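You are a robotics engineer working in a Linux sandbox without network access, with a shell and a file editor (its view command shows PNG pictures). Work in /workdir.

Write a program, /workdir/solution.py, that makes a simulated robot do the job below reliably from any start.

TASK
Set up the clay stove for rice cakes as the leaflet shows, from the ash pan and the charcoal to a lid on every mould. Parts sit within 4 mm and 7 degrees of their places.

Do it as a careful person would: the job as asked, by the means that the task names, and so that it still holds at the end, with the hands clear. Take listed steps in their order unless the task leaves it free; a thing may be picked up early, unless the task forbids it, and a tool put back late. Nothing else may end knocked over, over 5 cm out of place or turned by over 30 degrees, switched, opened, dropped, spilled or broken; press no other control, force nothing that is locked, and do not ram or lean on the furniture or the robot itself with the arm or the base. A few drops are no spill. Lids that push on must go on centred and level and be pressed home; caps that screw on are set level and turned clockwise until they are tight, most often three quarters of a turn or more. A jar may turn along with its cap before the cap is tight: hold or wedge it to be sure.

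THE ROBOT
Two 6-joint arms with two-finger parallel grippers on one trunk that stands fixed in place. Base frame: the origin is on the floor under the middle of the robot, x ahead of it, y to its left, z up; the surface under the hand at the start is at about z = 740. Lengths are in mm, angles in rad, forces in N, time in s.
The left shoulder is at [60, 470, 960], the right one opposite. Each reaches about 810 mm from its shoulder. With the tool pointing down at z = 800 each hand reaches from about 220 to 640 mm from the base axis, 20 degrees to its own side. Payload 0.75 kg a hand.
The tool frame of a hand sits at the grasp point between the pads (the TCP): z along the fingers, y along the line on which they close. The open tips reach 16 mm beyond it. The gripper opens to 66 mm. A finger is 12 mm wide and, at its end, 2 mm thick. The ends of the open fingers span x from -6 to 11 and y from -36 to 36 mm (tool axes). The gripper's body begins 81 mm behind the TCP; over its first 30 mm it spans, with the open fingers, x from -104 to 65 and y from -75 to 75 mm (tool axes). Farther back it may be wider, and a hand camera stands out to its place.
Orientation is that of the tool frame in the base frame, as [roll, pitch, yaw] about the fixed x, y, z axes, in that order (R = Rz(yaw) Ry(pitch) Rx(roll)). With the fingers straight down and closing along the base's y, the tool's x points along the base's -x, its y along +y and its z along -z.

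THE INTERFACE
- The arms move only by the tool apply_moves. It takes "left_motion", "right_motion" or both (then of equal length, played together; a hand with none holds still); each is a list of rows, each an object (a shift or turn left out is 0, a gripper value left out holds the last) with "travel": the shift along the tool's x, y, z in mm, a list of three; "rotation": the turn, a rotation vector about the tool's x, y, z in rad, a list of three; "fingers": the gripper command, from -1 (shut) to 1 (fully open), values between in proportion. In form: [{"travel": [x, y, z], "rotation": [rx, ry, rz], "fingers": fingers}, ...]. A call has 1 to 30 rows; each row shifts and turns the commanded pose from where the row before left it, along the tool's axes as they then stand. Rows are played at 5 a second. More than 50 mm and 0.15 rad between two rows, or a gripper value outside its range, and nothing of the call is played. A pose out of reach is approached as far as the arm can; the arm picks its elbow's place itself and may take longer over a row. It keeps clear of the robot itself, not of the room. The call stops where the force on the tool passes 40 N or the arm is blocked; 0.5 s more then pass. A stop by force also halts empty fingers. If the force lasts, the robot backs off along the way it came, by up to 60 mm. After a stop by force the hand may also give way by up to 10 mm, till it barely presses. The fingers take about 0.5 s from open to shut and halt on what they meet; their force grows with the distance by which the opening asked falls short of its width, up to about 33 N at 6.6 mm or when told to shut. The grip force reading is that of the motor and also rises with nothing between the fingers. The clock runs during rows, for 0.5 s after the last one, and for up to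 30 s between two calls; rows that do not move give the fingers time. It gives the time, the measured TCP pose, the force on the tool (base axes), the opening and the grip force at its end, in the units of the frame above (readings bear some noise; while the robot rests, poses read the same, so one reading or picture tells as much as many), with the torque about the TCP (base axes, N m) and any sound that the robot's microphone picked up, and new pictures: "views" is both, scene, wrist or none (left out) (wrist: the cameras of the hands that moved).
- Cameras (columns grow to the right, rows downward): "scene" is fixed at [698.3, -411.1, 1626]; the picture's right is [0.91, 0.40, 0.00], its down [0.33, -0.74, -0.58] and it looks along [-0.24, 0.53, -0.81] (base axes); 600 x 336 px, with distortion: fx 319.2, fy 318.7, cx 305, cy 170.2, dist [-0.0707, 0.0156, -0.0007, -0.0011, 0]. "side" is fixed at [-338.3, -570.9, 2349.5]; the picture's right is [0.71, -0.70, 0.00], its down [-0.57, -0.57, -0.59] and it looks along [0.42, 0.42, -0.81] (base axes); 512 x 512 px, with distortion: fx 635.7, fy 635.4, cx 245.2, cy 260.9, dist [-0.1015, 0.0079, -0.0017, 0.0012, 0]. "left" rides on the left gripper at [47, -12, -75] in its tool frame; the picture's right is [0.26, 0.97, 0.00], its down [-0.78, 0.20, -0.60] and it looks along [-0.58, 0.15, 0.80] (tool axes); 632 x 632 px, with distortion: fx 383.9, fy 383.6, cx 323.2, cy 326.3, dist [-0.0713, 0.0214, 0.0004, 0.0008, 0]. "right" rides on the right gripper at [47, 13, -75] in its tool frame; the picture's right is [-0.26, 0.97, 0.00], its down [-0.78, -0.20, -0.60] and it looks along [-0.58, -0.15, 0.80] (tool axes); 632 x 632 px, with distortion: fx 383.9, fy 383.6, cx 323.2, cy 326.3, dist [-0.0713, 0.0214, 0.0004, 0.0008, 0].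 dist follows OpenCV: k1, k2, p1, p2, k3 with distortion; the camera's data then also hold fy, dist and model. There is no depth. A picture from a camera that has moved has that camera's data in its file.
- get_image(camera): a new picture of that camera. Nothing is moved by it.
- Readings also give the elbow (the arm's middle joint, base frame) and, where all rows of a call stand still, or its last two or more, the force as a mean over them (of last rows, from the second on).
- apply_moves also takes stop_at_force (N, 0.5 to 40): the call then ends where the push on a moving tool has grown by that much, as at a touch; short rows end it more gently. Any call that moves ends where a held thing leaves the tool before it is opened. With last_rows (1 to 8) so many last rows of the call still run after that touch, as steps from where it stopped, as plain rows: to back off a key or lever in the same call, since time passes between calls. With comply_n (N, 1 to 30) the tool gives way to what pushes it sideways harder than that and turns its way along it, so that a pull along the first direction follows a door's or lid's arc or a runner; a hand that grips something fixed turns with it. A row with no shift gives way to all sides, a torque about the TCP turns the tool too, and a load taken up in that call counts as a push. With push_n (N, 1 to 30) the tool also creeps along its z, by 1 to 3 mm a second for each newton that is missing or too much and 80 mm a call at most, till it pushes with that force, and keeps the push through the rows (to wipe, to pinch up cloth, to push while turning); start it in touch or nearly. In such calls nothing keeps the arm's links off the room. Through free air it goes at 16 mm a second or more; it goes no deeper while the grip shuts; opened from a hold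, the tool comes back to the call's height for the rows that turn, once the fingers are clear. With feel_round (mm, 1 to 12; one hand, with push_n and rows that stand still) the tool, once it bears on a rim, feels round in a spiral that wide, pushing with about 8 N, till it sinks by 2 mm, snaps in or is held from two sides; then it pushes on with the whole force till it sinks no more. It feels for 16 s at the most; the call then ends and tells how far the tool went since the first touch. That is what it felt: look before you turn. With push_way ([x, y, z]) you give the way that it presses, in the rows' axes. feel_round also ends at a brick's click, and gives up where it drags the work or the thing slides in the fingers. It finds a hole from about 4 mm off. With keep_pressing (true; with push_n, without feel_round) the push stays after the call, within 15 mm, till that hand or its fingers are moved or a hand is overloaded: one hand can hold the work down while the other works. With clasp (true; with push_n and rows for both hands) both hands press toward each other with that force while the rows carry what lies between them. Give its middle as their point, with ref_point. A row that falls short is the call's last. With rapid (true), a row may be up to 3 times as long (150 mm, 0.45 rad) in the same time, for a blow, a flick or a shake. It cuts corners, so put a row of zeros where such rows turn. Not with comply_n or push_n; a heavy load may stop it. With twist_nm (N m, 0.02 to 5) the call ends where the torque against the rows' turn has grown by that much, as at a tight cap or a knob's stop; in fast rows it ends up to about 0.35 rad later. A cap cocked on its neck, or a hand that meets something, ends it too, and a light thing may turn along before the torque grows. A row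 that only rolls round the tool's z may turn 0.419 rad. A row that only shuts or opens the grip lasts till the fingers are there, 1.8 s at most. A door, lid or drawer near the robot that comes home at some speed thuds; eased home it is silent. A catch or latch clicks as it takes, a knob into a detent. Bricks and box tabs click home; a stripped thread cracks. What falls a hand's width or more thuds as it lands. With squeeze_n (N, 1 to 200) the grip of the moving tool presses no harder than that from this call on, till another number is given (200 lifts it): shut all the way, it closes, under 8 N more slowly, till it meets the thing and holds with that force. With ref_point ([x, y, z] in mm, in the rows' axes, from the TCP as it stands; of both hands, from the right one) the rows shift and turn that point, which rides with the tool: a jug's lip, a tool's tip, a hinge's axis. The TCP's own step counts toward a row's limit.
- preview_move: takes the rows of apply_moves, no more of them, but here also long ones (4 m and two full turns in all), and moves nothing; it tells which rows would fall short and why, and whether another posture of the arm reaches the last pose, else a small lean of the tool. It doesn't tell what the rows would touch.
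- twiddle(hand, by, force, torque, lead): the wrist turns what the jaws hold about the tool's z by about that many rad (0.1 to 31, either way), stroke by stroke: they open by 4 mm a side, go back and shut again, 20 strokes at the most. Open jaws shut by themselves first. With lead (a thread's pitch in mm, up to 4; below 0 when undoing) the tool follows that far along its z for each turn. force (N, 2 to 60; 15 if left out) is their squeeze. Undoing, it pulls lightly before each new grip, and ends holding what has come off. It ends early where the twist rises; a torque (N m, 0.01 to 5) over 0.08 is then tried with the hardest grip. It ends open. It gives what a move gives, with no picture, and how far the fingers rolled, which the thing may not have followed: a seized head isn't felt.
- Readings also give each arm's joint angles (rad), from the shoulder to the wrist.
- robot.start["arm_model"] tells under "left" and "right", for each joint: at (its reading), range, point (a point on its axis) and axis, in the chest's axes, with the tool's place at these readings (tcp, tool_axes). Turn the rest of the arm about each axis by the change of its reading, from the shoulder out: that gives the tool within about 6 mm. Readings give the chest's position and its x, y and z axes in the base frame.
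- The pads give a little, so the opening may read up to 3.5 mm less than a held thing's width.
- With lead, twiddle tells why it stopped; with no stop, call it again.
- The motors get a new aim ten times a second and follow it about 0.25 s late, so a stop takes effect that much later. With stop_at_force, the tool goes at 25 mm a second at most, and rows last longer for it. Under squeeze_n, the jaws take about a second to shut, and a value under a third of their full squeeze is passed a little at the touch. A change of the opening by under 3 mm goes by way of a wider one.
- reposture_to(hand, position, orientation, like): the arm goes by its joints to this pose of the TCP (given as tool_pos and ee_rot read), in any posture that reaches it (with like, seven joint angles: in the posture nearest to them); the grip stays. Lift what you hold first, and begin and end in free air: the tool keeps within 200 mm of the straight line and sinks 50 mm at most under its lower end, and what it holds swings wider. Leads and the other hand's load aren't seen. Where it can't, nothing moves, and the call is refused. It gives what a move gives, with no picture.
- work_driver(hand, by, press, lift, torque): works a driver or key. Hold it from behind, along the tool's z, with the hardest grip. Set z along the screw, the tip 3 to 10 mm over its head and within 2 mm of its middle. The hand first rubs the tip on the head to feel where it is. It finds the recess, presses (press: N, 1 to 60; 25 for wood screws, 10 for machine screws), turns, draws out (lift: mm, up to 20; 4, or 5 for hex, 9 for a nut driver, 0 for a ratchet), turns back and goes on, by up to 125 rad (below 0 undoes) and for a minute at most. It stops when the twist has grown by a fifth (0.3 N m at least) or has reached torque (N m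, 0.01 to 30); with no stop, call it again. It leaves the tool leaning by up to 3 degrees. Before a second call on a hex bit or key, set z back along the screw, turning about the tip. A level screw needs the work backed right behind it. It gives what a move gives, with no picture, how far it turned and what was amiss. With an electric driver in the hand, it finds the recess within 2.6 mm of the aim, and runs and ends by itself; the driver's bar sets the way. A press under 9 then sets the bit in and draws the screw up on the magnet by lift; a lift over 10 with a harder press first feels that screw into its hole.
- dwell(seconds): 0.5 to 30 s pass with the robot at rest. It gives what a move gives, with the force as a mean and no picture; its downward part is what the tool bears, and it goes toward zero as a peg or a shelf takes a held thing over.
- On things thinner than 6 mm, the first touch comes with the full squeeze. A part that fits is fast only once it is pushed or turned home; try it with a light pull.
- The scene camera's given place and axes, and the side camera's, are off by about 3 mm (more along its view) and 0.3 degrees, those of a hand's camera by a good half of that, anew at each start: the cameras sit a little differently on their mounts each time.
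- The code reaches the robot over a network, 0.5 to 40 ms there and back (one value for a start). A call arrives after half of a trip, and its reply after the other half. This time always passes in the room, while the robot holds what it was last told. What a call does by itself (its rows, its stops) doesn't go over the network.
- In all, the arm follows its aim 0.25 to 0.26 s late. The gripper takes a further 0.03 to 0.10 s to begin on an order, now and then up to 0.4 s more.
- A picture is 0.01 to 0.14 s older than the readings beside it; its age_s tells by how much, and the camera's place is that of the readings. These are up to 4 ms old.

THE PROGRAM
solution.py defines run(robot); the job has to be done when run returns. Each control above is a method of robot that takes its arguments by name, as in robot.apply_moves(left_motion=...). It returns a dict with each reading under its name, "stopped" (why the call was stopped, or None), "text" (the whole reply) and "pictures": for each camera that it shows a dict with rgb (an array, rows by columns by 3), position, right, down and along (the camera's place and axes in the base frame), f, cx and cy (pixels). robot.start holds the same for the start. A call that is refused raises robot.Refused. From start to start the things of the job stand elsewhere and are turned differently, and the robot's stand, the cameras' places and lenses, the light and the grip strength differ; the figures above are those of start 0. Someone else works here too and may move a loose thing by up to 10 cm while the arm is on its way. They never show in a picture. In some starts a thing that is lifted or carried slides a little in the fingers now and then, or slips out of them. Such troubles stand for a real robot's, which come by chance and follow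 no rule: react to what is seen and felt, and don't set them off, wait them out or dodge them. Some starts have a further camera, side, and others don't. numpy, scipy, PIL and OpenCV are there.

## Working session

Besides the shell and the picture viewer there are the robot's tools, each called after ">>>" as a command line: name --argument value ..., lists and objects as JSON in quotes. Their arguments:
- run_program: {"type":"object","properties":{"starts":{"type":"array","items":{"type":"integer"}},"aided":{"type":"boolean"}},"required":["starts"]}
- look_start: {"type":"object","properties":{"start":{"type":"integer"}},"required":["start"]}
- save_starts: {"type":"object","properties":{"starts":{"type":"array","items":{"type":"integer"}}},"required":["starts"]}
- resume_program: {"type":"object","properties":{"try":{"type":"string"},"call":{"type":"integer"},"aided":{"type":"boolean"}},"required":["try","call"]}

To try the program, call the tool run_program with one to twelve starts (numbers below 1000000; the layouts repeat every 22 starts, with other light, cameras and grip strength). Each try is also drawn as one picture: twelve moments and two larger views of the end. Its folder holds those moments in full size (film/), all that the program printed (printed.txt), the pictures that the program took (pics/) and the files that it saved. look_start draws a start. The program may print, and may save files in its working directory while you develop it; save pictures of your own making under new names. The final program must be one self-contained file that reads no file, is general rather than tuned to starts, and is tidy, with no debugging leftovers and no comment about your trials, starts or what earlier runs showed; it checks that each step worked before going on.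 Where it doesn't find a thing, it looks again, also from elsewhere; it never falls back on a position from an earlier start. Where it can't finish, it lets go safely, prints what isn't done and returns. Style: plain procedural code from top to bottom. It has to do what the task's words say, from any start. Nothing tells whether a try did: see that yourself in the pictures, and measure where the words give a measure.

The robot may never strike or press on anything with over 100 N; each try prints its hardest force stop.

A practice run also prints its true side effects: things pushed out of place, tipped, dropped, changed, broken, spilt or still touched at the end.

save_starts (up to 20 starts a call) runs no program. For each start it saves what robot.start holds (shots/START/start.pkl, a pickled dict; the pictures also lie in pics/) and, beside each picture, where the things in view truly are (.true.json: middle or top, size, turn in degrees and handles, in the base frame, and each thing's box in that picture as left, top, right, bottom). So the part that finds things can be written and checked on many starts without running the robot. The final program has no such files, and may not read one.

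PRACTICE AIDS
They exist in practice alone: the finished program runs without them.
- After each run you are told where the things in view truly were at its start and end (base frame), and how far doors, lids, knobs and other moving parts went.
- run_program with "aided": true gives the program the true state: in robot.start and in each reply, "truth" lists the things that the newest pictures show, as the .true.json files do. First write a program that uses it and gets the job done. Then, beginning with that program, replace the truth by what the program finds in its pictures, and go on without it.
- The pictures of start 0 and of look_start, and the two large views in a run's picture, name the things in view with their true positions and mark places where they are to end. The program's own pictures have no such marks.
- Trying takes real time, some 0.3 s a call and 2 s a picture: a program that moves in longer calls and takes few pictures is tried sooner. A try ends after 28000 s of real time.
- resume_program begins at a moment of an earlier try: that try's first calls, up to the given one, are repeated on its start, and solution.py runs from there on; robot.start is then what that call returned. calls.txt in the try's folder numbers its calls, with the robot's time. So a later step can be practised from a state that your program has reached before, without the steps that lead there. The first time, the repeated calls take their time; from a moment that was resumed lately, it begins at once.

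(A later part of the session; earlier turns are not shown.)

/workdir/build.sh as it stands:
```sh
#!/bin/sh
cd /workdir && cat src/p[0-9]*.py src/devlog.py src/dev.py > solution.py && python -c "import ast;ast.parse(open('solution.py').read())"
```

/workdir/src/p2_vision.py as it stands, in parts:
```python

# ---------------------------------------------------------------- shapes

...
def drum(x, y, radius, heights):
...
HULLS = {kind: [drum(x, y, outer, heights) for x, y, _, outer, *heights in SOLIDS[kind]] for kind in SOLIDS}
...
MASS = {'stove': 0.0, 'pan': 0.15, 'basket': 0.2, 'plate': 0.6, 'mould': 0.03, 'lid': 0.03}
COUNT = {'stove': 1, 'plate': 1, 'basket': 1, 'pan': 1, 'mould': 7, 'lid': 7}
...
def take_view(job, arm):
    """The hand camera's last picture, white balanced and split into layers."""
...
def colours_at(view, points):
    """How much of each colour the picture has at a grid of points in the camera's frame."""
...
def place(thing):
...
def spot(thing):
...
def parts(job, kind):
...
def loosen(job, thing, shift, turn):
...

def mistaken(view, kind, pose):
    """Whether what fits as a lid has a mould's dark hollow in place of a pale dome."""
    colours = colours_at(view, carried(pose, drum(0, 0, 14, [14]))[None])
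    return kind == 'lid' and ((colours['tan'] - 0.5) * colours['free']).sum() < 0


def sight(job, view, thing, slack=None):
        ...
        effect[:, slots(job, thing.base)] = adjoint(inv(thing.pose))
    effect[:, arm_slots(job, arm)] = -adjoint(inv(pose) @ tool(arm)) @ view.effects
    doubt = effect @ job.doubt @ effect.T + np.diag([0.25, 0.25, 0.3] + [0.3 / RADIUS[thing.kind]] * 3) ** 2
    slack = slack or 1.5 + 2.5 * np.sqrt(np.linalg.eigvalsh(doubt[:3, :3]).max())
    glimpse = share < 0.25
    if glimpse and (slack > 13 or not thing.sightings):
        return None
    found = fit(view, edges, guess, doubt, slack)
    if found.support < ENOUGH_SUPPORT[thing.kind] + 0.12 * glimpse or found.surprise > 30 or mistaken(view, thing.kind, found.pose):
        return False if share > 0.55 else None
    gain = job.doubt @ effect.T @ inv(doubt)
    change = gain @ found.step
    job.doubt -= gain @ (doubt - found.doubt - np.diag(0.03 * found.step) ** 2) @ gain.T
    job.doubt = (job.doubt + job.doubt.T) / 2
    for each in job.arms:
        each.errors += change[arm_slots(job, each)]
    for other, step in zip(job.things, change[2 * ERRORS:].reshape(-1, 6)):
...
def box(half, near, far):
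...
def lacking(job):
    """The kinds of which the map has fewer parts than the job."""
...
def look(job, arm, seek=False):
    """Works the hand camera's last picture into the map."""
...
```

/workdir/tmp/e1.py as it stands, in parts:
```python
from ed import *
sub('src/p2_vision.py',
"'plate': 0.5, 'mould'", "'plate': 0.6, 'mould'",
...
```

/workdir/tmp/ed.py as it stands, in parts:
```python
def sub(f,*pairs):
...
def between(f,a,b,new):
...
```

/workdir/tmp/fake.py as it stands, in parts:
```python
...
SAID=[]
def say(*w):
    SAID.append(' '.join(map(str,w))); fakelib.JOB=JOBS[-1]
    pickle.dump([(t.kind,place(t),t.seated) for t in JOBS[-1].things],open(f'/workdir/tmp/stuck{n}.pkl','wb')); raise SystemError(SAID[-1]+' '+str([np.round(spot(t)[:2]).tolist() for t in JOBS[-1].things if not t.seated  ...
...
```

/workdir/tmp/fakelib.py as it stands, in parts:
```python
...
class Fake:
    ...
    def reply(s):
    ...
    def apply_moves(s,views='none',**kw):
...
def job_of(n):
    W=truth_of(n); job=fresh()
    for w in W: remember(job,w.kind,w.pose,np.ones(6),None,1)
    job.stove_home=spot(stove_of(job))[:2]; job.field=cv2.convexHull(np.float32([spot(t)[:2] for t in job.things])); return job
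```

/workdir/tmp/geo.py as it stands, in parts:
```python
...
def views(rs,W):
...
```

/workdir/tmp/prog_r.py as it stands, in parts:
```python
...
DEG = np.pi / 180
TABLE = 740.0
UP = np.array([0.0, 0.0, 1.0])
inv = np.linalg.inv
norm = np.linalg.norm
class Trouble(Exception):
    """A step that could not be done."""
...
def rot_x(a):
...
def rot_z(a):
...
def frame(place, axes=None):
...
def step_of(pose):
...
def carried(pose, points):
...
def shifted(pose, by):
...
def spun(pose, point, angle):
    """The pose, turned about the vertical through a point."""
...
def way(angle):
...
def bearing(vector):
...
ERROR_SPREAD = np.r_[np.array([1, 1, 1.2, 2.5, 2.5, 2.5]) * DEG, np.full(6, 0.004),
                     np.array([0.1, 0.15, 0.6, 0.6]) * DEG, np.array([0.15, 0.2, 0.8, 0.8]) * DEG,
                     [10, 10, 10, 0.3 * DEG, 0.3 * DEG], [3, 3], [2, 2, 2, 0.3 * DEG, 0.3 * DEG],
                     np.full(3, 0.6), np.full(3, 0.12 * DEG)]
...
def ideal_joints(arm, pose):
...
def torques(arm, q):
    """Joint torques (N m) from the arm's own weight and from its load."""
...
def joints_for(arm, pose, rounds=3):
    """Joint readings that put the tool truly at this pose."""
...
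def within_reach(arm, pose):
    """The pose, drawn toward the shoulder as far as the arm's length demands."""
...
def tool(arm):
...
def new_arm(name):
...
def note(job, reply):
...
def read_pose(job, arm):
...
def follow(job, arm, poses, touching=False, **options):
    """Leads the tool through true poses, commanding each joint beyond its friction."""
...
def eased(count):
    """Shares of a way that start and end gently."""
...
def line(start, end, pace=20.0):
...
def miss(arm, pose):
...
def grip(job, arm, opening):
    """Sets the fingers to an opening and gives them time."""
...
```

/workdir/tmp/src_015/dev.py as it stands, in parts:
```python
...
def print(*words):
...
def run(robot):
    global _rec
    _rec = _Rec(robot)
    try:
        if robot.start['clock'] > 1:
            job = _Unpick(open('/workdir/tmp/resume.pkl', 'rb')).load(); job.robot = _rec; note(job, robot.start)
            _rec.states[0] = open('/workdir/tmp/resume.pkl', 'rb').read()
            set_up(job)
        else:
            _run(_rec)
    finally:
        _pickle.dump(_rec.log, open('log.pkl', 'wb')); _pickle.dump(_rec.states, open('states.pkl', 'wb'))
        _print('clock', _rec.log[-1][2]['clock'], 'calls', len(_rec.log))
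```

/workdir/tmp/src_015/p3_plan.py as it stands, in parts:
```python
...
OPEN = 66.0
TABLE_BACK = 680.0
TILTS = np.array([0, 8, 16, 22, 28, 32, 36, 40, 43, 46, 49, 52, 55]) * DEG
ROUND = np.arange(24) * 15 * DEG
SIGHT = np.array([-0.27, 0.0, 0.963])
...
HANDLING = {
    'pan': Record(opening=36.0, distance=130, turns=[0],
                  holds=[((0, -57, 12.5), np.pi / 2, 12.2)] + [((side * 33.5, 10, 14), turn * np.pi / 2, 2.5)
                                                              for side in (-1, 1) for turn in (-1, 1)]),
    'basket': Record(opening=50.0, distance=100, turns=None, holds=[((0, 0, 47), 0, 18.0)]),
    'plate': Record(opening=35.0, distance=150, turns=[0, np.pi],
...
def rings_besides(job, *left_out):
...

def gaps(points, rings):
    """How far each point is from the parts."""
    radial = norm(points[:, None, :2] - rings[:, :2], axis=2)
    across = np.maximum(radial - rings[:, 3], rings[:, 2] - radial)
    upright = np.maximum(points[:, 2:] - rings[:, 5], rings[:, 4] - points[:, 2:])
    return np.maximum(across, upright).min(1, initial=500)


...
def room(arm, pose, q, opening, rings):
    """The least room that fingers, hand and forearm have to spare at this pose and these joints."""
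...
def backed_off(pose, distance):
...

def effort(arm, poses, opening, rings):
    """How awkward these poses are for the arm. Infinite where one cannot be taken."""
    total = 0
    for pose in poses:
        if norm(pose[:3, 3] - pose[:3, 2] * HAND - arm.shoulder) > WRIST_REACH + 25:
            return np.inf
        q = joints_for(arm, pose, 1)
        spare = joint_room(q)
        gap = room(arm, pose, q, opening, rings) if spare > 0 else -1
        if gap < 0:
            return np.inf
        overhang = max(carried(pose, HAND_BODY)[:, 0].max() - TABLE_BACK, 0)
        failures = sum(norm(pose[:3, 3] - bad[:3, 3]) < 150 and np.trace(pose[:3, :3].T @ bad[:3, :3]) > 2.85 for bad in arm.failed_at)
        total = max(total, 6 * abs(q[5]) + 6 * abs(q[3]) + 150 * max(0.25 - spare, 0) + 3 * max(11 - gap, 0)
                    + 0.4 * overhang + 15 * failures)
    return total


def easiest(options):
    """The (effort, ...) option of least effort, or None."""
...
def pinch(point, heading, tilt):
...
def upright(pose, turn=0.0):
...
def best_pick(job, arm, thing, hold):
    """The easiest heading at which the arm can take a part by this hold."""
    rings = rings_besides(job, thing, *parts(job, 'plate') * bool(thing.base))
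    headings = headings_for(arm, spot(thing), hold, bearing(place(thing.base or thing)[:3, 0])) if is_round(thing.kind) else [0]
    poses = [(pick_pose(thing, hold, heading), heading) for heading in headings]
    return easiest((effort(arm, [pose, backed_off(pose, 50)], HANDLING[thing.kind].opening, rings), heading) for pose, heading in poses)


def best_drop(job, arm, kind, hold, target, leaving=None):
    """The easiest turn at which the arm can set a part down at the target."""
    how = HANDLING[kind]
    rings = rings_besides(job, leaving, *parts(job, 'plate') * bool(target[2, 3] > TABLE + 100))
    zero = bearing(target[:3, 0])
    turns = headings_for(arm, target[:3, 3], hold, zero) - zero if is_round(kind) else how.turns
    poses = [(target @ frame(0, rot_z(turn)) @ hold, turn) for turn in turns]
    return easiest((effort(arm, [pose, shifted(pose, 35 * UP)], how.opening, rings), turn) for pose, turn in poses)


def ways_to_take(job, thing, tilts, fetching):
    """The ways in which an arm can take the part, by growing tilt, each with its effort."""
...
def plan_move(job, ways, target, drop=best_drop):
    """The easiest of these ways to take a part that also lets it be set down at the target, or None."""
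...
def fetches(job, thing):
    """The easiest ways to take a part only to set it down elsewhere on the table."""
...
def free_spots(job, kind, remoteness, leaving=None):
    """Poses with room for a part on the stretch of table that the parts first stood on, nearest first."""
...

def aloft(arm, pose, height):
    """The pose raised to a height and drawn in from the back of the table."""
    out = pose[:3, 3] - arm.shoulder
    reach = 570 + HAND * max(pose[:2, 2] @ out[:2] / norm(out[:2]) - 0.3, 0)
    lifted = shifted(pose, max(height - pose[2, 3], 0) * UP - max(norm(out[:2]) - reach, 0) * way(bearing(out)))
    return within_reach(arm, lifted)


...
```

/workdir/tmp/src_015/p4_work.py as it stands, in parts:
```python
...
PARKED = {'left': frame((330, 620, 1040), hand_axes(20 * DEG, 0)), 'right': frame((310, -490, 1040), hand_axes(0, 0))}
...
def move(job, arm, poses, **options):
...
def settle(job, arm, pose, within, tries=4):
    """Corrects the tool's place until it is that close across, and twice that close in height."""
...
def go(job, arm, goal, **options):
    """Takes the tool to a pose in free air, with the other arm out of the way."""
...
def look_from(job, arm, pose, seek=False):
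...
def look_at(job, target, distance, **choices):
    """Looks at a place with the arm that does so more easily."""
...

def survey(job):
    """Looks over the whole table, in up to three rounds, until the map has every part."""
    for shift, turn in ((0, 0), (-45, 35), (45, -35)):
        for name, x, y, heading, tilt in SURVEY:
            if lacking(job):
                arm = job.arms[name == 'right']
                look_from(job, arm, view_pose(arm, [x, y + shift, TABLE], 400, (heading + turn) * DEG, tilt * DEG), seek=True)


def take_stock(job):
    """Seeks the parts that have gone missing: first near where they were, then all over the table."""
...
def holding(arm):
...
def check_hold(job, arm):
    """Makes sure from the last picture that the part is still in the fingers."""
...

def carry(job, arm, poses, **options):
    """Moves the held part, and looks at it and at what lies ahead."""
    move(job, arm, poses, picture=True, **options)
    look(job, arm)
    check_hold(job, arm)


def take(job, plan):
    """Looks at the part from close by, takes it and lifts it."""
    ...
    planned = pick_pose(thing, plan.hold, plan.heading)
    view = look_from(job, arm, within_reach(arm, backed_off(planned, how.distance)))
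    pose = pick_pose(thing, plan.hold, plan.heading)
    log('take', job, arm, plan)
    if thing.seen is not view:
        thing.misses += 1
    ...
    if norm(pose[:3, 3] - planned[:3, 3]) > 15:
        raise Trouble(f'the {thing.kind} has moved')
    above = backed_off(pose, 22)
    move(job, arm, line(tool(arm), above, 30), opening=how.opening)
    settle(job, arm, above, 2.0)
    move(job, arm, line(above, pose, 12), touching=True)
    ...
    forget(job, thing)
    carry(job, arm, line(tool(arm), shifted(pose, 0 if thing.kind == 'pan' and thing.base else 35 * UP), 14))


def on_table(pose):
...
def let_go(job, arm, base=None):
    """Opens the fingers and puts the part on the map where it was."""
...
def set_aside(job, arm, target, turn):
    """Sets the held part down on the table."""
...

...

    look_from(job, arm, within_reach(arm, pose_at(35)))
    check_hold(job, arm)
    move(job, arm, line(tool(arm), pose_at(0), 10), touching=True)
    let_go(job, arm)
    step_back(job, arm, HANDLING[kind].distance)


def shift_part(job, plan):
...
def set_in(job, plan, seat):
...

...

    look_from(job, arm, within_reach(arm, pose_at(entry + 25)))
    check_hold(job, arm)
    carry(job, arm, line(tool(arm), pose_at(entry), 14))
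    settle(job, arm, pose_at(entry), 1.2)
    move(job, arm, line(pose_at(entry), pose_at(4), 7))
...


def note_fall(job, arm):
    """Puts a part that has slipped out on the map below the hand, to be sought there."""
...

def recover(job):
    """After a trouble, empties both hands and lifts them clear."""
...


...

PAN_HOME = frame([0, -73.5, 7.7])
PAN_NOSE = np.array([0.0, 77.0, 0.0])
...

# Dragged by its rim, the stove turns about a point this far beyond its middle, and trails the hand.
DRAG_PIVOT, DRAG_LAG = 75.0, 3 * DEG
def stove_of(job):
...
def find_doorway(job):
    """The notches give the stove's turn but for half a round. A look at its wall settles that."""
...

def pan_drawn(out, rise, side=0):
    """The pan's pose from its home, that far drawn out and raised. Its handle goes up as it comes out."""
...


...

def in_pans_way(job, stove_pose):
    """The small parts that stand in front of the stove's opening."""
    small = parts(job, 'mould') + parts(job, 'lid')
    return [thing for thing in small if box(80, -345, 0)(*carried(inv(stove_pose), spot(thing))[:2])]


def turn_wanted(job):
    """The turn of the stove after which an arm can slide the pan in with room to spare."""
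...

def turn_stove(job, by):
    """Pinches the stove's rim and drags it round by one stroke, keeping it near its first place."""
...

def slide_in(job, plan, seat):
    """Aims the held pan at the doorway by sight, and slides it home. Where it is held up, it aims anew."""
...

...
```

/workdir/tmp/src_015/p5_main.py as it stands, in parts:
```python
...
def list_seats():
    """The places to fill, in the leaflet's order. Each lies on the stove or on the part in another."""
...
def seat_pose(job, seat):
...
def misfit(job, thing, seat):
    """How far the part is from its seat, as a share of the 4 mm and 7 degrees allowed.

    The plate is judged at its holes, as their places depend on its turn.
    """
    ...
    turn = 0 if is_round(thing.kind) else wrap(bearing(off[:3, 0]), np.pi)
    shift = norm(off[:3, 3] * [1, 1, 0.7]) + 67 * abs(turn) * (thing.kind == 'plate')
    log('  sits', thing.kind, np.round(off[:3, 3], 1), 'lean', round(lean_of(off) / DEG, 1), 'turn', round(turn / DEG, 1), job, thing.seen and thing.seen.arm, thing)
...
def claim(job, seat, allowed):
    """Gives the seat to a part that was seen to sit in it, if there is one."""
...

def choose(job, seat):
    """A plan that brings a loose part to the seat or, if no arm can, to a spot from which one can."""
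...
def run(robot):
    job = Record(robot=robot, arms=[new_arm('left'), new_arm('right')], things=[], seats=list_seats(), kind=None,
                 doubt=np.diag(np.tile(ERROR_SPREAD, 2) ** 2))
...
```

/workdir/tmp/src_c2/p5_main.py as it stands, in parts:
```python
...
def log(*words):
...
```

```bash
cd /workdir; cat > tmp/e2.py <<'E'
from ed import *
sub('src/p2_vision.py',
'''def mistaken(view, kind, pose):
    """Whether what fits as a lid has a mould's dark hollow in place of a pale dome."""
    colours = colours_at(view, carried(pose, drum(0, 0, 14, [14]))[None])
    return kind == 'lid' and ((colours['tan'] - 0.5) * colours['free']).sum() < 0
''','''def mistaken(view, thing, pose):
    """Whether what fits as a lid on the stove has a mould's dark hollow in place of a pale dome."""
    colours = colours_at(view, carried(pose, drum(0, 0, 14, [14]))[None])
    return thing.kind == 'lid' and thing.base and ((colours['tan'] - 0.5) * colours['free']).sum() < 0
''', 'mistaken(view, thing.kind, found.pose)','mistaken(view, thing, found.pose)')
sub('src/p3_plan.py',
'''def effort(arm, poses, opening, rings):
    """How awkward these poses are for the arm. Infinite where one cannot be taken."""
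''','''def effort(arm, poses, opening, rings, mass=0.0):
    """How awkward these poses are for the arm with a load of that mass. Infinite where one cannot be taken."""
''',
'''        total = max(total, 6 * abs(q[5]) + 6 * abs(q[3]) + 150 * max(0.25 - spare, 0) + 3 * max(11 - gap, 0)
                    + 0.4 * overhang + 15 * failures)
''','''        strain = torques(arm, q)[0][1] + 9.81 * mass * norm(pose[:2, 3] - arm.shoulder[:2]) / 1000
        total = max(total, 6 * abs(q[5]) + 6 * abs(q[3]) + 150 * max(0.25 - spare, 0) + 3 * max(11 - gap, 0)
                    + 0.4 * overhang + 15 * failures + 40 * max(strain - EASY_TORQUE, 0))
''',
"TABLE_BACK = 680.0\n","TABLE_BACK = 680.0\nEASY_TORQUE = 10.0  # N m that a shoulder raises with strength to spare\n",
'''    return easiest((effort(arm, [pose, backed_off(pose, 50)], HANDLING[thing.kind].opening, rings), heading) for pose, heading in poses)
''','''    opening = HANDLING[thing.kind].opening
    return easiest((effort(arm, [pose, backed_off(pose, 50)], opening, rings, MASS[thing.kind]), heading) for pose, heading in poses)
''',
"[pose, shifted(pose, 35 * UP)], how.opening, rings), turn)","[pose, shifted(pose, 35 * UP)], how.opening, rings, MASS[kind]), turn)",
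'''def gaps(points, rings):''','''def supposing(job, changed, *instead):
    """The job as it would be with a part left out, and others in its stead."""
    return Record(arms=job.arms, things=[thing for thing in job.things if thing is not changed] + list(instead))


def imagined(kind, pose):
    return Record(kind=kind, pose=pose, base=None)


def gaps(points, rings):''',
'''def aloft(arm, pose, height):''','''def plan_clearing(job, thing, out_of_the_way):
    """A plan that moves a part to a near spot that is out of the way, or None."""
    spots = free_spots(job, thing.kind, lambda point: norm(point - spot(thing)))
    ways = fetches(job, thing)
    return easiest(filter(None, (plan_move(job, ways, pose) for pose in [pose for pose in spots if out_of_the_way(pose[:3, 3])][:6])))


def aloft(arm, pose, height):''')

sub('src/p4_work.py',
'''def survey(job):
    """Looks over the whole table, in up to three rounds, until the map has every part."""
''','''def survey(job, kinds):
    """Looks over the whole table, in up to three rounds, until the map has every part of these kinds."""
''',"            if lacking(job):\n","            if set(kinds) & set(lacking(job)):\n",
"        survey(job)\n","        survey(job, [thing.kind for thing in job.things if thing.misses])\n",
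'''        raise Trouble(f'the {thing.kind} has moved')
''','''        raise Trouble(f'the {thing.kind} has moved')
    if room(arm, pose, joints_for(arm, pose), how.opening, rings_round(job, thing, thing.base)) < -4:
        raise Trouble(f'something has come in the way of the {thing.kind}')
''',
'''    carry(job, arm, line(tool(arm), shifted(pose, 0 if thing.kind == 'pan' and thing.base else 35 * UP), 14))
''','''    if not (thing.kind == 'pan' and thing.base):
        carry(job, arm, line(tool(arm), shifted(pose, 35 * UP), 14))
''',
'''    look_from(job, arm, within_reach(arm, pose_at(35)))
    check_hold(job, arm)
    move(job, arm, line(tool(arm), pose_at(0), 10), touching=True)
''','''    if norm(miss(arm, pose_at(0))) > 45:
        look_from(job, arm, within_reach(arm, pose_at(35)))
        check_hold(job, arm)
    move(job, arm, line(tool(arm), pose_at(0), 10), touching=True)
''',
'''    look_from(job, arm, within_reach(arm, pose_at(entry + 25)))
    check_hold(job, arm)
    carry(job, arm, line(tool(arm), pose_at(entry), 14))
''','''    first = look_from(job, arm, within_reach(arm, pose_at(entry + 25)))
    check_hold(job, arm)
    check_stove(job)
    carry(job, arm, line(tool(arm), pose_at(entry), 14))
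    check_stove(job, first, arm.view)
''',
'''def carry(job, arm, poses, **options):''','''def check_stove(job, *views):
    """Makes sure that the stove is not missing, and that it or a part on it showed in one of these views."""
    marks = [thing for thing in job.things if thing.kind == 'stove' or thing.seated]
    if stove_of(job).misses or (views and not any(thing.seen is view for thing in marks for view in views)):
        stove_of(job).misses += 1
        raise Trouble('the stove is not where it was seen')


def carry(job, arm, poses, **options):''')
sub('src/p3_plan.py',
'''def supposing(''','''def rings_round(job, thing, on_stove):
    """What the fingers must keep clear of at a part. On the stove they may come close to the plate."""
    return rings_besides(job, thing, *parts(job, 'plate') * bool(on_stove))


def supposing(''',
"    rings = rings_besides(job, thing, *parts(job, 'plate') * bool(thing.base))\n","    rings = rings_round(job, thing, thing.base)\n",
"    rings = rings_besides(job, leaving, *parts(job, 'plate') * bool(target[2, 3] > TABLE + 100))\n","    rings = rings_round(job, leaving, target[2, 3] > TABLE + 100)\n")

between('src/p4_work.py','def recover(job):','# ------------','''def put_down(job, arm):
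    """Sets the held part down on the table: where it is if it hangs low and clear, or else on the nearest free spot."""
    pose, kind = tool(arm) @ arm.grasp, arm.held.kind
    underside = carried(on_table(pose), np.vstack(HULLS[kind]))
    if pose[2, 3] < TABLE + 40 and gaps(underside, rings_besides(job)).min() > 3:
        return set_aside(job, arm, on_table(pose), 0)
    lift_clear(job, arm)
    spots = free_spots(job, kind, lambda point: norm(point - pose[:3, 3]))[:40]
    drops = [(best_drop(job, arm, kind, inv(arm.grasp), target), target) for target in spots]
    best = easiest((drop[0] + 0.3 * norm((target - pose)[:3, 3]), target, drop[1]) for drop, target in drops if drop)
    if not best:
        raise Trouble(f'there is no room to put the {kind} down')
    set_aside(job, arm, best[1], best[2])


def lift_clear(job, arm):
    if tool(arm)[2, 3] < TABLE + 220:
        follow(job, arm, line(tool(arm), within_reach(arm, backed_off(tool(arm), 45)), 15), touching=True)


def recover(job):
    """After a trouble, empties both hands and lifts them clear."""
    for arm in sorted(job.arms, key=lambda arm: bool(arm.held)):
        if not arm.parked:
            arm.failed_at.append(tool(arm))
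        if arm.held and not holding(arm):
            note_fall(job, arm)
        if not arm.held:
            grip(job, arm, max(arm.opening + 8, 30) if arm.opening < 58 else OPEN)
            lift_clear(job, arm)
        elif arm.held.kind == 'pan' and in_doorway(job, arm):
            leave_pan(job, arm)
        else:
            put_down(job, arm)


''')

between('src/p4_work.py','PAN_HOME =','# Dragged by its rim','''PAN_HOME = frame([0, -75.5, 7.7])
PAN_NOSE = np.array([0.0, 77.0, 0.0])

# The doorway is only 3 mm wider than the pan. So the pan goes in askew, one corner first, is laid
# against that corner's jamb and only then straightened. Each row gives, for the pan's nose: the
# distance from home, the height over the sill, the shift to the side and the skew in degrees.
PAN_WAY = np.array([(140, 45, -2.5, 13), (128, 16, -2.5, 13), (128, -3, -2.5, 13),
                    (126, 2.3, -2.5, 13), (122.5, 2.3, -2.5, 13), (119.5, 2.3, -2.5, 13),
                    (116, 2.3, -2.5, 13), (112, 1.8, -2.5, 13), (108.5, 1, -1.5, 13), (106, 0.5, 1.5, 13), (104, 0, 4, 13),
                    (101.5, 0, 4.5, 10), (99, 0, 5, 7), (96, 0, 5, 4.5), (92, 0, 4, 2), (87, 0, 2, 0),
                    (60, 0, 0, 0), (30, 0, 0, 0), (0, 0, 0, 0)])
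PAN_DOWN, PAN_AIM, PAN_CORNER, PAN_STRAIGHTEN = PAN_WAY[:3], PAN_WAY[3:6], PAN_WAY[6:11], PAN_WAY[11:16]

''')
between('src/p4_work.py','def pan_drawn','def in_pans_way','''def pan_drawn(out, rise=0, side=0, skew=0):
    """The pan's pose from its home, for a row of its way. Its handle goes up as it comes out."""
    dip = 2 * DEG * np.clip((out - 15) / 50, 0, 1)
    return frame(PAN_NOSE + [side, -out, rise], rot_z(skew * DEG) @ rot_x(-dip)) @ frame(-PAN_NOSE)


def pan_way(job, arm, kind, hold, target, *ignored):
    """The effort of sliding the pan home along its own axis, or None."""
    poses = [target @ pan_drawn(*row) for row in PAN_WAY[[0, 2, 10, 15, 16, 18]]]
    outline = np.vstack([carried(pose, np.vstack(HULLS['pan'])) for pose in poses])
    if gaps(outline, rings_besides(job, stove_of(job), *ignored)).min() < 0:
        return None
    return easiest([(effort(arm, [pose @ hold for pose in poses[:2] + poses[3::2]], 24, rings_besides(job, *ignored)), 0.0)])


''')
between('src/p4_work.py','def turn_stove','def slide_in','''def crampedness(job, shift):
    """How hard the parts behind the stove are to fetch, were the stove shifted so and full of lids."""
    stove = stove_of(job)
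    pose = shifted(stove.pose, shift)
    total = 2 * max(norm(pose[:3, 3] - job.stove_home) - 42, 0) + 3 * max(135 - gaps(pose[None, :3, 3] + 5 * UP, rings_besides(job, stove))[0], 0)
    for thing in parts(job, 'mould') + parts(job, 'lid'):
        if spot(thing)[0] > job.stove_home[0] + 60 and norm(spot(thing) - job.stove_home) < 340:
            alone = Record(arms=job.arms, things=[imagined('stove', pose), imagined('all lids', pose)])
            total += min([way[0] for way in ways_to_take(alone, thing, TILTS[::2], True)] + [200])
    return total


def stove_goal(job):
    """The spot, within 4 cm of where the stove stands, at which it is least in the way."""
    shifts = [np.zeros(3)] + [length * way(angle * DEG) for length in (20, 38) for angle in (90, 135, 180)]
    return spot(stove_of(job)) + min(shifts, key=lambda shift: crampedness(job, shift) + 0.3 * norm(shift))


def rim_places(job):
    """The directions from the stove's middle in which its rim can be pinched, clear of the notches."""
    return [stove_of(job).pose[:3, :3] @ way(angle) for angle in ROUND if abs(np.sin(angle)) > 0.3]


def turning_strokes(job, by):
    """The strokes that turn the stove by an angle, each with a cost for where it takes the stove."""
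    stove, strokes = stove_of(job), []
    for out in rim_places(job):
        steps = [spun(np.eye(4), spot(stove) - DRAG_PIVOT * out, by * share) for share in eased(int(abs(by) / (3.5 * DEG)) + 2)]
        after = carried(steps[-1], spot(stove))
        astray = norm(after - job.stove_goal) + max(after[0] - job.stove_home[0] - 15, 0)
        strokes.append((astray + 2 * max(150 - gaps(after[None] + 5 * UP, rings_besides(job, stove))[0], 0), out, steps))
    return strokes


def pulling_strokes(job, shift):
    """The strokes that pull the stove along by the rim that leads."""
    steps = [frame(shift * (1 + 4 / norm(shift)) * share) for share in eased(int(norm(shift) / 8) + 2)]
    return [(100 * norm(out - shift / norm(shift)), out, steps) for out in rim_places(job) if out @ shift > 0.7 * norm(shift)]


def drag_stove(job, strokes):
    """Pinches the stove's rim and drags it by the easiest of these strokes."""
    stove, options = stove_of(job), []
    rings = rings_besides(job, stove)
    for cost, out, steps in strokes:
        for arm in job.arms:
            for side in (-1, 1):
                for tilt in (0, 15 * DEG):
                    start = pinch(spot(stove) + 120 * out + 118 * UP, bearing(out) + side * np.pi / 2, tilt)
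                    poses = [backed_off(start, 50), start, steps[len(steps) // 2] @ start, steps[-1] @ start]
                    options.append((cost + effort(arm, poses, 36, rings) + 15 * arm.parked + tilt / DEG, arm, inv(stove.pose) @ start, steps))
    if not easiest(options):
        raise Trouble("the stove's rim is out of reach")
    _, arm, hold, steps = easiest(options)
    before = stove.pose
    check_stove(job, look_from(job, arm, within_reach(arm, backed_off(stove.pose @ hold, 110))))
    stove = stove_of(job)
    if norm(spot(stove) - before[:3, 3]) > 15:
        raise Trouble('the stove has moved')
    start = stove.pose @ hold
    move(job, arm, line(tool(arm), backed_off(start, 16), 30), opening=36)
    settle(job, arm, backed_off(start, 16), 2.0)
    move(job, arm, line(tool(arm), start, 8), touching=True)
    grip(job, arm, 0)
    stove.misses = 1
    if not 7 < arm.opening < 17:
        raise Trouble("the fingers missed the stove's rim")
    start = tool(arm)
    dragged = follow(job, arm, [step @ start for step in steps], touching=True)
    stove.pose = on_table(tool(arm) @ inv(start) @ stove.pose)
    loosen(job, stove, 10, 6 * DEG)
    if dragged:
        move(job, arm, [tool(arm)], touching=True)
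    grip(job, arm, 40)
    move(job, arm, line(tool(arm), within_reach(arm, shifted(tool(arm), 50 * UP)), 20))
    take_stock(job)
    log('drag', np.round(step_of(steps[-1])[5] / DEG), 'turned', np.round(step_of(stove_of(job).pose @ inv(before))[5] / DEG, 1), 'shift', np.round((stove_of(job).pose - before)[:2, 3]), 'planned', np.round((steps[-1] @ before - before)[:2, 3]), 'from home', np.round(spot(stove_of(job)) - job.stove_home)[:2], 'goal', np.round(job.stove_goal - job.stove_home)[:2])


def make_way_for_pan(job):
    """Turns the stove's opening toward free table, pulls it out of the arms' way, and clears its opening."""
    for _ in range(10):
        turn, shift = turn_wanted(job), (job.stove_goal - spot(stove_of(job))) * [1, 1, 0]
        if turn:
            drag_stove(job, turning_strokes(job, turn / np.ceil(abs(turn) / (36 * DEG)) + DRAG_LAG * np.sign(turn)))
        elif norm(shift) > 10 and crampedness(job, np.zeros(3)) > crampedness(job, shift) + 15:
            drag_stove(job, pulling_strokes(job, shift))
        else:
            break
    to_stove = inv(stove_of(job).pose)
    for thing in in_pans_way(job, stove_of(job).pose):
        best = plan_clearing(job, thing, lambda point: not box(120, -380, 0)(*carried(to_stove, point)[:2]))
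        if best:
            shift_part(job, best[1])


def pan_nose(job, arm):
    """Where the nose of the held pan is: its distance from home, its height over the sill and its shift to the side."""
    side, along, rise = carried(inv(upright(stove_of(job).pose) @ PAN_HOME) @ tool(arm) @ arm.grasp, PAN_NOSE) - PAN_NOSE
    return np.array([-along, rise, side])


def in_doorway(job, arm):
    out, rise, side = pan_nose(job, arm)
    return out < 120 and abs(rise) < 15 and abs(side) < 30


def leave_pan(job, arm):
    """Lets go of the pan in the stove, draws the hand back and looks."""
    thing = let_go(job, arm, stove_of(job))
    loosen(job, stove_of(job), 3, 2 * DEG)
    out = shifted(tool(arm), -45 * tool(arm)[:3, 2])
    move(job, arm, line(tool(arm), out, 15), touching=True)
    move(job, arm, line(out, backed_off(out, 50), 30), picture=True, opening=OPEN)
    look(job, arm)
    return thing


''')
between('src/p4_work.py','def slide_in',None,'''def enter_doorway(job, arm, pose_at, offset):
    """Aims the pan at the doorway by sight and feeds its nose in. Tells whether it went in."""
    carry(job, arm, line(tool(arm), pose_at(PAN_DOWN[2]), 10))
    for _ in range(3):
        for i, row in enumerate(PAN_AIM + offset):
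            (carry if i else move)(job, arm, [pose_at(row)])
            log('  nose', np.round(pan_nose(job, arm), 1))
        if (np.abs(pan_nose(job, arm) - row[:3]) < [5, 1.3, 2.5]).all():
            break
    check_stove(job)
    for rows, slack in ((PAN_CORNER, 6.5), (PAN_STRAIGHTEN, 11)):
        move(job, arm, [pose_at(row) for row in rows + offset], touching=True)
        log('  in', offset, np.round(pan_nose(job, arm), 1), job.reply[arm.name + '_force'])
        if pan_nose(job, arm)[0] > rows[-1, 0] + slack:
            loosen(job, stove_of(job), 3, 1.5 * DEG)
            return False
    return True


def slide_in(job, plan, seat):
    """Brings the held pan to the doorway and slides it home. Where it is held up, it aims anew."""
    arm = plan.arm

    def pose_at(row):
        return seat_pose(job, seat) @ pan_drawn(*row) @ inv(arm.grasp)

    if not plan.thing.base:
        look_from(job, arm, pose_at(PAN_DOWN[0]))
        check_hold(job, arm)
        check_stove(job)
        move(job, arm, line(tool(arm), pose_at(PAN_DOWN[1]), 14))
    for higher, aside in ((0, 0), (0, 0), (-1.5, 0), (0, 2.5), (0, -2.5), (1.5, 0), (-3, 0), (3, 0), (None, None)):
        if pan_nose(job, arm)[0] < 95:
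            break
        if in_doorway(job, arm):
            move(job, arm, line(tool(arm), shifted(tool(arm), (pan_nose(job, arm)[0] - 128) * seat_pose(job, seat)[:3, 1]), 10), touching=True)
        if higher is None:
            raise Trouble('the pan did not go into the opening')
        if enter_doorway(job, arm, pose_at, np.array([0, higher, aside, 0])):
            break
    start = pan_nose(job, arm)[0]
    move(job, arm, [pose_at([start - (start + 5) * share]) for share in eased(int(start / 12) + 2)], touching=True)
    log('  home', np.round(pan_nose(job, arm), 1), job.reply[arm.name + '_force'])
    return leave_pan(job, arm)
''')
sub('src/p4_work.py',"box(80, -345, 0)","box(90, -345, 0)")

between('src/p5_main.py','def choose(job, seat):',None,'''def plan_relay(job, seat, thing, tilts, drop):
    """A plan that brings a part to a spot from which an arm can take it on to the seat, or None."""
    target, ways, options = seat_pose(job, seat), fetches(job, thing), []
    if not ways:
        return None
    shoulders = easiest(ways)[1].arm.shoulder, nearer_arm(job, target).shoulder
    spots = free_spots(job, thing.kind, lambda point: sum(norm(point - shoulder) ** 4 for shoulder in shoulders), thing)
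    for pose in [on_table(target @ pan_drawn(135))] * (seat.kind == 'pan') + spots:
        first, moved = len(options) < 4 and plan_move(job, ways, pose), imagined(thing.kind, pose)
        then = supposing(job, thing, moved)
        onward = first and plan_move(then, ways_to_take(then, moved, tilts, False), target, drop)
        options += [(first[0] + 2 * onward[0], first[1])] if onward else []
    return easiest(options)


def plan_unblocking(job, thing):
    """A plan that moves the nearest small part that can be moved away from this one, or None."""
    others = [other for other in parts(job, 'mould') + parts(job, 'lid') if other is not thing and not other.base]
    for other in sorted(others, key=lambda other: norm(spot(other) - spot(thing))):
        best = norm(spot(other) - spot(thing)) < 200 and plan_clearing(job, other, lambda point: norm(point - spot(thing)) > 220)
        if best:
            return best
    return None


def nearer_arm(job, pose):
    return min(job.arms, key=lambda arm: norm(arm.shoulder - pose[:3, 3]))


def choose(job, seat):
    """A plan for the seat, and whether it leads right there. If none does, a part is first moved on the table."""
    drop, target = pan_way if seat.kind == 'pan' else best_drop, seat_pose(job, seat)
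    tilts = TILTS[3:7] if seat.kind == 'pan' else TILTS[:6]
    loose = sorted((thing for thing in parts(job, seat.kind) if not thing.seated),
                   key=lambda thing: norm(spot(thing) - nearer_arm(job, target).shoulder) - 1000 * bool(thing.base))
    planners = (lambda thing: plan_move(job, ways_to_take(job, thing, tilts, False), target, drop),
                lambda thing: plan_relay(job, seat, thing, tilts, drop), lambda thing: plan_unblocking(job, thing))
    for planner in planners:
        best = next(filter(None, map(planner, loose)), None)
        if best:
            return best[1], planner is planners[0]
    raise Trouble(f'no arm can bring a {seat.kind} to its place')


def try_to_fill(job, seat, allowed):
    take_stock(job)
    if claim(job, seat, allowed):
        return
    if all(thing.seated for thing in parts(job, seat.kind)):
        survey(job, [seat.kind])
    if all(thing.seated for thing in parts(job, seat.kind)):
        raise Trouble(f'no loose {seat.kind} was found')
    if seat.kind == 'pan' and not any(thing.base for thing in job.things):
        make_way_for_pan(job)
    plan, direct = choose(job, seat)
    if not direct:
        return shift_part(job, plan)
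    if seat.kind == 'pan' and not plan.thing.base:
        check_stove(job, look_from(job, plan.arm, plan.target @ pan_drawn(*PAN_WAY[0]) @ plan.hold))
        log('rehearse', job, plan.arm)
    take(job, plan)
    thing = (slide_in if seat.kind == 'pan' else set_in)(job, plan, seat)
    thing.misses = int(not thing.seen)
    take_stock(job)
    claim(job, seat, allowed)


def attempt(job, step, *details):
    """Does a step, after clearing up what the one before left undone. Tells whether it went through."""
    try:
        if job.troubled:
            recover(job)
        job.troubled = False
        step(job, *details)
    except (Trouble, job.robot.Refused) as trouble:
        print(trouble)
        job.troubled = True
    return not job.troubled


def fill(job, seat):
    """Works at a seat until a part is seen to sit in it, asking less of it at each try."""
    job.kind = seat.kind
    for allowed in np.linspace(0.5 if seat.kind == 'plate' else 0.7, 0.95, 10):
        if not seat.part:
            attempt(job, try_to_fill, seat, allowed)
    note_covers(job)
    return bool(seat.part)


def note_covers(job):
    """Marks the seated parts that others hide."""
    for seat in job.seats:
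        above = [other for other in job.seats if other.under is seat or (seat.kind, other.kind) == ('basket', 'plate')]
        if seat.part:
            seat.part.covered = bool(above) and all(other.part for other in above)


def inspect(job, kind):
    """Looks afresh at the seated parts of a kind, and frees the seats of those that do not sit well."""
    seats = [seat for seat in job.seats if seat.kind == kind and seat.part and not seat.part.covered]
    for seat in seats:
        seat.part.seen = None
        loosen(job, seat.part, 2, 1.5 * DEG)
    for distance in (230, 280, 200):
        unseen = [seat.part for seat in seats if not seat.part.seen]
        if unseen and kind == 'pan':
            headings = bearing(place(unseen[0])[:3, 1]) + np.array([-25, 0, 25]) * DEG
            look_at(job, carried(place(unseen[0]), [0, -50, 20]), distance - 40, headings=headings, tilts=(15, 25, 35))
        elif unseen:
            look_at(job, np.mean([spot(thing) for thing in unseen], 0), distance)
    for seat in seats:
        if not seat.part.seen or misfit(job, seat.part, seat) > 0.95:
            print(f'a {kind} does not sit well')
            seat.part.seated, seat.part.misses, seat.part = False, int(not seat.part.seen), None
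    note_covers(job)


def find_parts(job):
    survey(job, COUNT)
    if not parts(job, 'stove'):
        raise Trouble('the stove was not found')
    job.stove_home = spot(stove_of(job)).copy()
    job.field = cv2.convexHull(np.float32([spot(thing)[:2] for thing in job.things]))
    find_doorway(job)
    job.stove_goal = stove_goal(job)


def set_up(job):
    """Fills the seats kind by kind, and inspects the moulds, the lids and at last the pan again."""
    for kind, inspected in (('pan', []), ('basket', []), ('plate', []), ('mould', ['mould']), ('lid', ['lid']), ('pan', ['pan'])):
        seats = [seat for seat in job.seats if seat.kind == kind]
        for _ in range(3):
            if not all(seat.part or fill(job, seat) for seat in seats):
                return
            if inspected:
                attempt(job, inspect, kind)
            if all(seat.part for seat in seats):
                break
        else:
            return


def withdraw(job):
    for arm in job.arms:
        go(job, arm, PARKED[arm.name])
        arm.parked = True


def run(robot):
    job = Record(robot=robot, arms=[new_arm('left'), new_arm('right')], things=[], seats=list_seats(), kind=None,
                 troubled=False, doubt=np.diag(np.tile(ERROR_SPREAD, 2) ** 2))
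    note(job, robot.start)
    for arm in job.arms:
        arm.command = ideal_joints(arm, read_pose(job, arm))
        take_view(job, arm)
    if any(attempt(job, find_parts) for _ in range(3)):
        set_up(job)
    finish(job)


def finish(job):
    """Takes the hands clear and tells what is not done. A part that cannot be set down is let go low over what is below."""
    if not any(attempt(job, withdraw) for _ in range(3)):
        for arm in job.arms:
            if arm.held:
                rows = [{'travel': (read_pose(job, arm)[:3, :3].T @ [0, 0, -10]).tolist()}] * 30
                note(job, job.robot.apply_moves(**{arm.name + '_motion': rows}, stop_at_force=12))
                arm.command, arm.held = ideal_joints(arm, read_pose(job, arm)), None
            grip(job, arm, OPEN)
            lift_clear(job, arm)
    undone = [seat.kind for seat in job.seats if not seat.part]
    print('Not done: ' + ', '.join(f'{undone.count(kind)} {kind}' for kind in COUNT if kind in undone) if undone else 'The stove is set up.')
''')
sub('src/p5_main.py',"    shift = norm(off[:3, 3] * [1, 1, 0.7]) + 67","    shift = norm(off[:3, 3] * ([0.4, 0.8, 0.4] if thing.kind == 'pan' else [1, 1, 0.7])) + 67",
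"    The plate is judged at its holes, as their places depend on its turn.","    The plate is judged at its holes, as their places depend on its turn. The doorway guides the pan,\n    so its depth counts most.")
sub('src/dev.py',"            set_up(job)\n","            set_up(job); finish(job)\n")
sub('tmp/off.py',"things=[],","things=[],kind=None,")
sub('tmp/fakelib.py',"job.stove_home=spot(stove_of(job))[:2];","job.stove_home=spot(stove_of(job)).copy();")
E
cd tmp && python e2.py; cd ..; sed -i "s/^def say(\*w):/def say(*w):\n    if 'set up' in str(w[0]): return/" tmp/fake.py; time tmp/fakeall.sh
```

```text
0 t 192 cpu 2 moved [12. 16.] door 117 in 1 drags -33 -35 | L28 L32 L32 L32 L32 L32 L32 L32 L32 L32 {'Not done: 1 plate, 1 basket, 1 pan, 7 mould, 7 lid [[261.0, 692.0], [491.0, 609.0], [270.0, 266.0], [260.0, 166.0], [360.0, 84.0], [514.0, 69.0], [4
2 t 218 cpu 4 moved [-23.  27.] door 117 in 1 drags -27 -30 0 | L0 L22 L32 L32 L32 L32 L32 L32 L32 L32 {'Not done: 1 plate, 1 basket, 1 pan, 7 mould, 7 lid [[299.0, 718.0], [516.0, 522.0], [247.0, 102.0], [251.0, 243.0], [486.0, 15.0], [362.0, 54.0],
1 t 271 cpu 9 moved [-38.  30.] door 109 in 1 drags 35 33 20 -15 35 | L0 L22 L32 L32 L32 L32 L32 L32 L32 L32 {'Not done: 1 plate, 1 basket, 1 pan, 7 mould, 7 lid [[269.0, 510.0], [494.0, 368.0], [305.0, -87.0], [242.0, -152.0], [444.0, -186.0], [340.
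3 t 222 cpu 5 moved [11. -8.] door 121 in 1 drags 33 30 33 30 | L28 L32 L32 L32 L32 L32 L32 L32 L32 L32 {'Not done: 1 plate, 1 basket, 1 pan, 7 mould, 7 lid [[279.0, 886.0], [483.0, 667.0], [276.0, 396.0], [279.0, 281.0], [266.0, 45.0], [342.0, 188.0
4 t 210 cpu 6 moved [12.  8.] door 120 in 1 drags -33 -35 5 | L32 L32 L32 L32 L32 L32 L32 L32 L32 L32 {'Not done: 1 plate, 1 basket, 1 pan, 7 mould, 7 lid [[327.0, 664.0], [496.0, 447.0], [254.0, 129.0], [342.0, -112.0], [443.0, -20.0], [331.0, -29.0
5 t 210 cpu 5 moved [-31.  27.] door 125 in 1 drags -30 -25 0 | L0 L28 L32 L32 L32 L32 L32 L32 L32 L32 {'Not done: 1 plate, 1 basket, 1 pan, 7 mould, 7 lid [[366.0, 860.0], [562.0, 714.0], [391.0, 285.0], [290.0, 272.0], [316.0, 115.0], [377.0, 203.0
6 t 193 cpu 5 moved [-22.  24.] door 114 in 1 drags 25 | L0 L22 L32 L32 L32 L32 L32 L32 L32 L32 {'Not done: 1 plate, 1 basket, 1 pan, 7 mould, 7 lid [[274.0, 726.0], [480.0, 598.0], [270.0, 173.0], [356.0, 32.0], [574.0, 67.0], [355.0, -79.0], [256.0
7 t 199 cpu 3 moved [-13.   5.] door 115 in 1 drags -35 -30 | L28 L32 L32 L32 L32 L32 L32 L32 L32 L32 {'Not done: 1 plate, 1 basket, 1 pan, 7 mould, 7 lid [[279.0, 810.0], [472.0, 689.0], [306.0, 385.0], [272.0, 111.0], [465.0, 63.0], [352.0, 108.0],
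8 t 219 cpu 7 moved [-31.  28.] door 110 in 1 drags -33 -35 0 | L0 L28 L32 L32 L32 L32 L32 L32 L32 L32 {'Not done: 1 plate, 1 basket, 1 pan, 7 mould, 7 lid [[252.0, 721.0], [486.0, 700.0], [255.0, 325.0], [263.0, 78.0], [274.0, 225.0], [666.0, 83.0],
9 t 209 cpu 5 moved [-10.   7.] door 127 in 1 drags -30 -35 10 | L28 L32 L32 L32 L32 L32 L32 L32 L32 L32 {'Not done: 1 plate, 1 basket, 1 pan, 7 mould, 7 lid [[294.0, 822.0], [485.0, 600.0], [257.0, 459.0], [235.0, 273.0], [356.0, 115.0], [342.0, 32.
11 t 210 cpu 4 moved [ 8. 18.] door 123 in 1 drags -35 -35 10 | L22 L32 L32 L32 L32 L32 L32 L32 L32 L32 {'Not done: 1 plate, 1 basket, 1 pan, 7 mould, 7 lid [[281.0, 624.0], [498.0, 471.0], [278.0, 66.0], [271.0, 253.0], [386.0, -45.0], [401.0, -134.
10 t 200 cpu 5 moved [12. 16.] door 121 in 1 drags -27 -30 | L0 L22 L32 L32 L32 L32 L32 L32 L32 L32 {'Not done: 1 plate, 1 basket, 1 pan, 7 mould, 7 lid [[289.0, 733.0], [488.0, 611.0], [266.0, 103.0], [477.0, 82.0], [358.0, 97.0], [301.0, 252.0], [7
13 t 197 cpu 5 moved [-12.  -8.] door 114 in 1 drags -33 -35 | L28 L32 L32 L32 L32 L32 L32 L32 L32 L32 {'Not done: 1 plate, 1 basket, 1 pan, 7 mould, 7 lid [[267.0, 712.0], [481.0, 597.0], [291.0, 202.0], [391.0, 80.0], [486.0, 83.0], [257.0, 13.0], 
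12 t 248 cpu 7 moved [-3. 23.] door -138 in 1 drags 20 20 0 | L0 L0 L32 L32 L32 L32 L32 L32 L32 L32 L32 L32 {'Not done: 1 plate, 1 basket, 1 pan, 7 mould, 7 lid [[337.0, 806.0], [430.0, 594.0], [433.0, 125.0], [349.0, 22.0], [445.0, -3.0], [533.0, 11
15 t 191 cpu 3 moved [-31.  30.] door 124 in 1 drags -30 -25 | L22 L28 L28 L28 L28 L28 L28 L28 L28 L28 {'Not done: 1 plate, 1 basket, 1 pan, 7 mould, 7 lid [[288.0, 706.0], [502.0, 583.0], [244.0, 300.0], [358.0, 44.0], [455.0, 64.0], [257.0, 77.0], 
14 t 224 cpu 5 moved [-42.   1.] door 107 in 1 drags -33 -20 -20 0 | L22 L32 L32 L32 L32 L32 L32 L32 L32 L32 {'Not done: 1 plate, 1 basket, 1 pan, 7 mould, 7 lid [[281.0, 783.0], [506.0, 622.0], [253.0, 353.0], [268.0, 211.0], [355.0, 97.0], [462.0, 
16 t 220 cpu 6 moved [-24.  33.] door 108 in 1 drags -35 -20 -20 | L0 L22 L32 L32 L32 L32 L32 L32 L32 L32 {'Not done: 1 plate, 1 basket, 1 pan, 7 mould, 7 lid [[284.0, 706.0], [487.0, 577.0], [248.0, 224.0], [270.0, 93.0], [645.0, 150.0], [417.0, 64.
17 t 215 cpu 6 moved [-3. -3.] door 114 in 1 drags -33 -35 0 | L0 L28 L32 L32 L32 L32 L32 L32 L32 L32 {'Not done: 1 plate, 1 basket, 1 pan, 7 mould, 7 lid [[298.0, 726.0], [496.0, 688.0], [284.0, 253.0], [580.0, 110.0], [357.0, 32.0], [249.0, 138.0],
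18 t 180 cpu 3 moved [0. 0.] door -180 in 1 drags  | L0 L28 L28 L28 L28 L28 L28 L28 L28 L28 L28 {'Not done: 1 plate, 1 basket, 1 pan, 7 mould, 7 lid [[383.0, 660.0], [532.0, 449.0], [407.0, 38.0], [301.0, -47.0], [435.0, -55.0], [578.0, -33.0], [391.
19 t 195 cpu 4 moved [13. 15.] door 118 in 1 drags -27 -30 | L22 L32 L32 L32 L32 L32 L32 L32 L32 L32 {'Not done: 1 plate, 1 basket, 1 pan, 7 mould, 7 lid [[288.0, 648.0], [504.0, 542.0], [295.0, 199.0], [370.0, 32.0], [279.0, 84.0], [457.0, 5.0], [35
20 t 226 cpu 6 moved [-4. 39.] door 121 in 1 drags -33 -30 0 | L0 L28 L32 L32 L32 L32 L32 L32 L32 L32 {'Not done: 1 plate, 1 basket, 1 pan, 7 mould, 7 lid [[279.0, 622.0], [489.0, 546.0], [263.0, 263.0], [453.0, 35.0], [277.0, 119.0], [369.0, 9.0], [
21 t 287 cpu 11 moved [-6. -2.] door 111 in 1 drags -33 33 -33 33 -35 -20 -15 | L22 L28 L32 L32 L32 L32 L32 L32 L32 L32 {'Not done: 1 plate, 1 basket, 1 pan, 7 mould, 7 lid [[308.0, 822.0], [480.0, 610.0], [261.0, 160.0], [247.0, 291.0], [361.0, 144.
real	1m10.155s
user	2m11.172s
sys	0m0.830s
```

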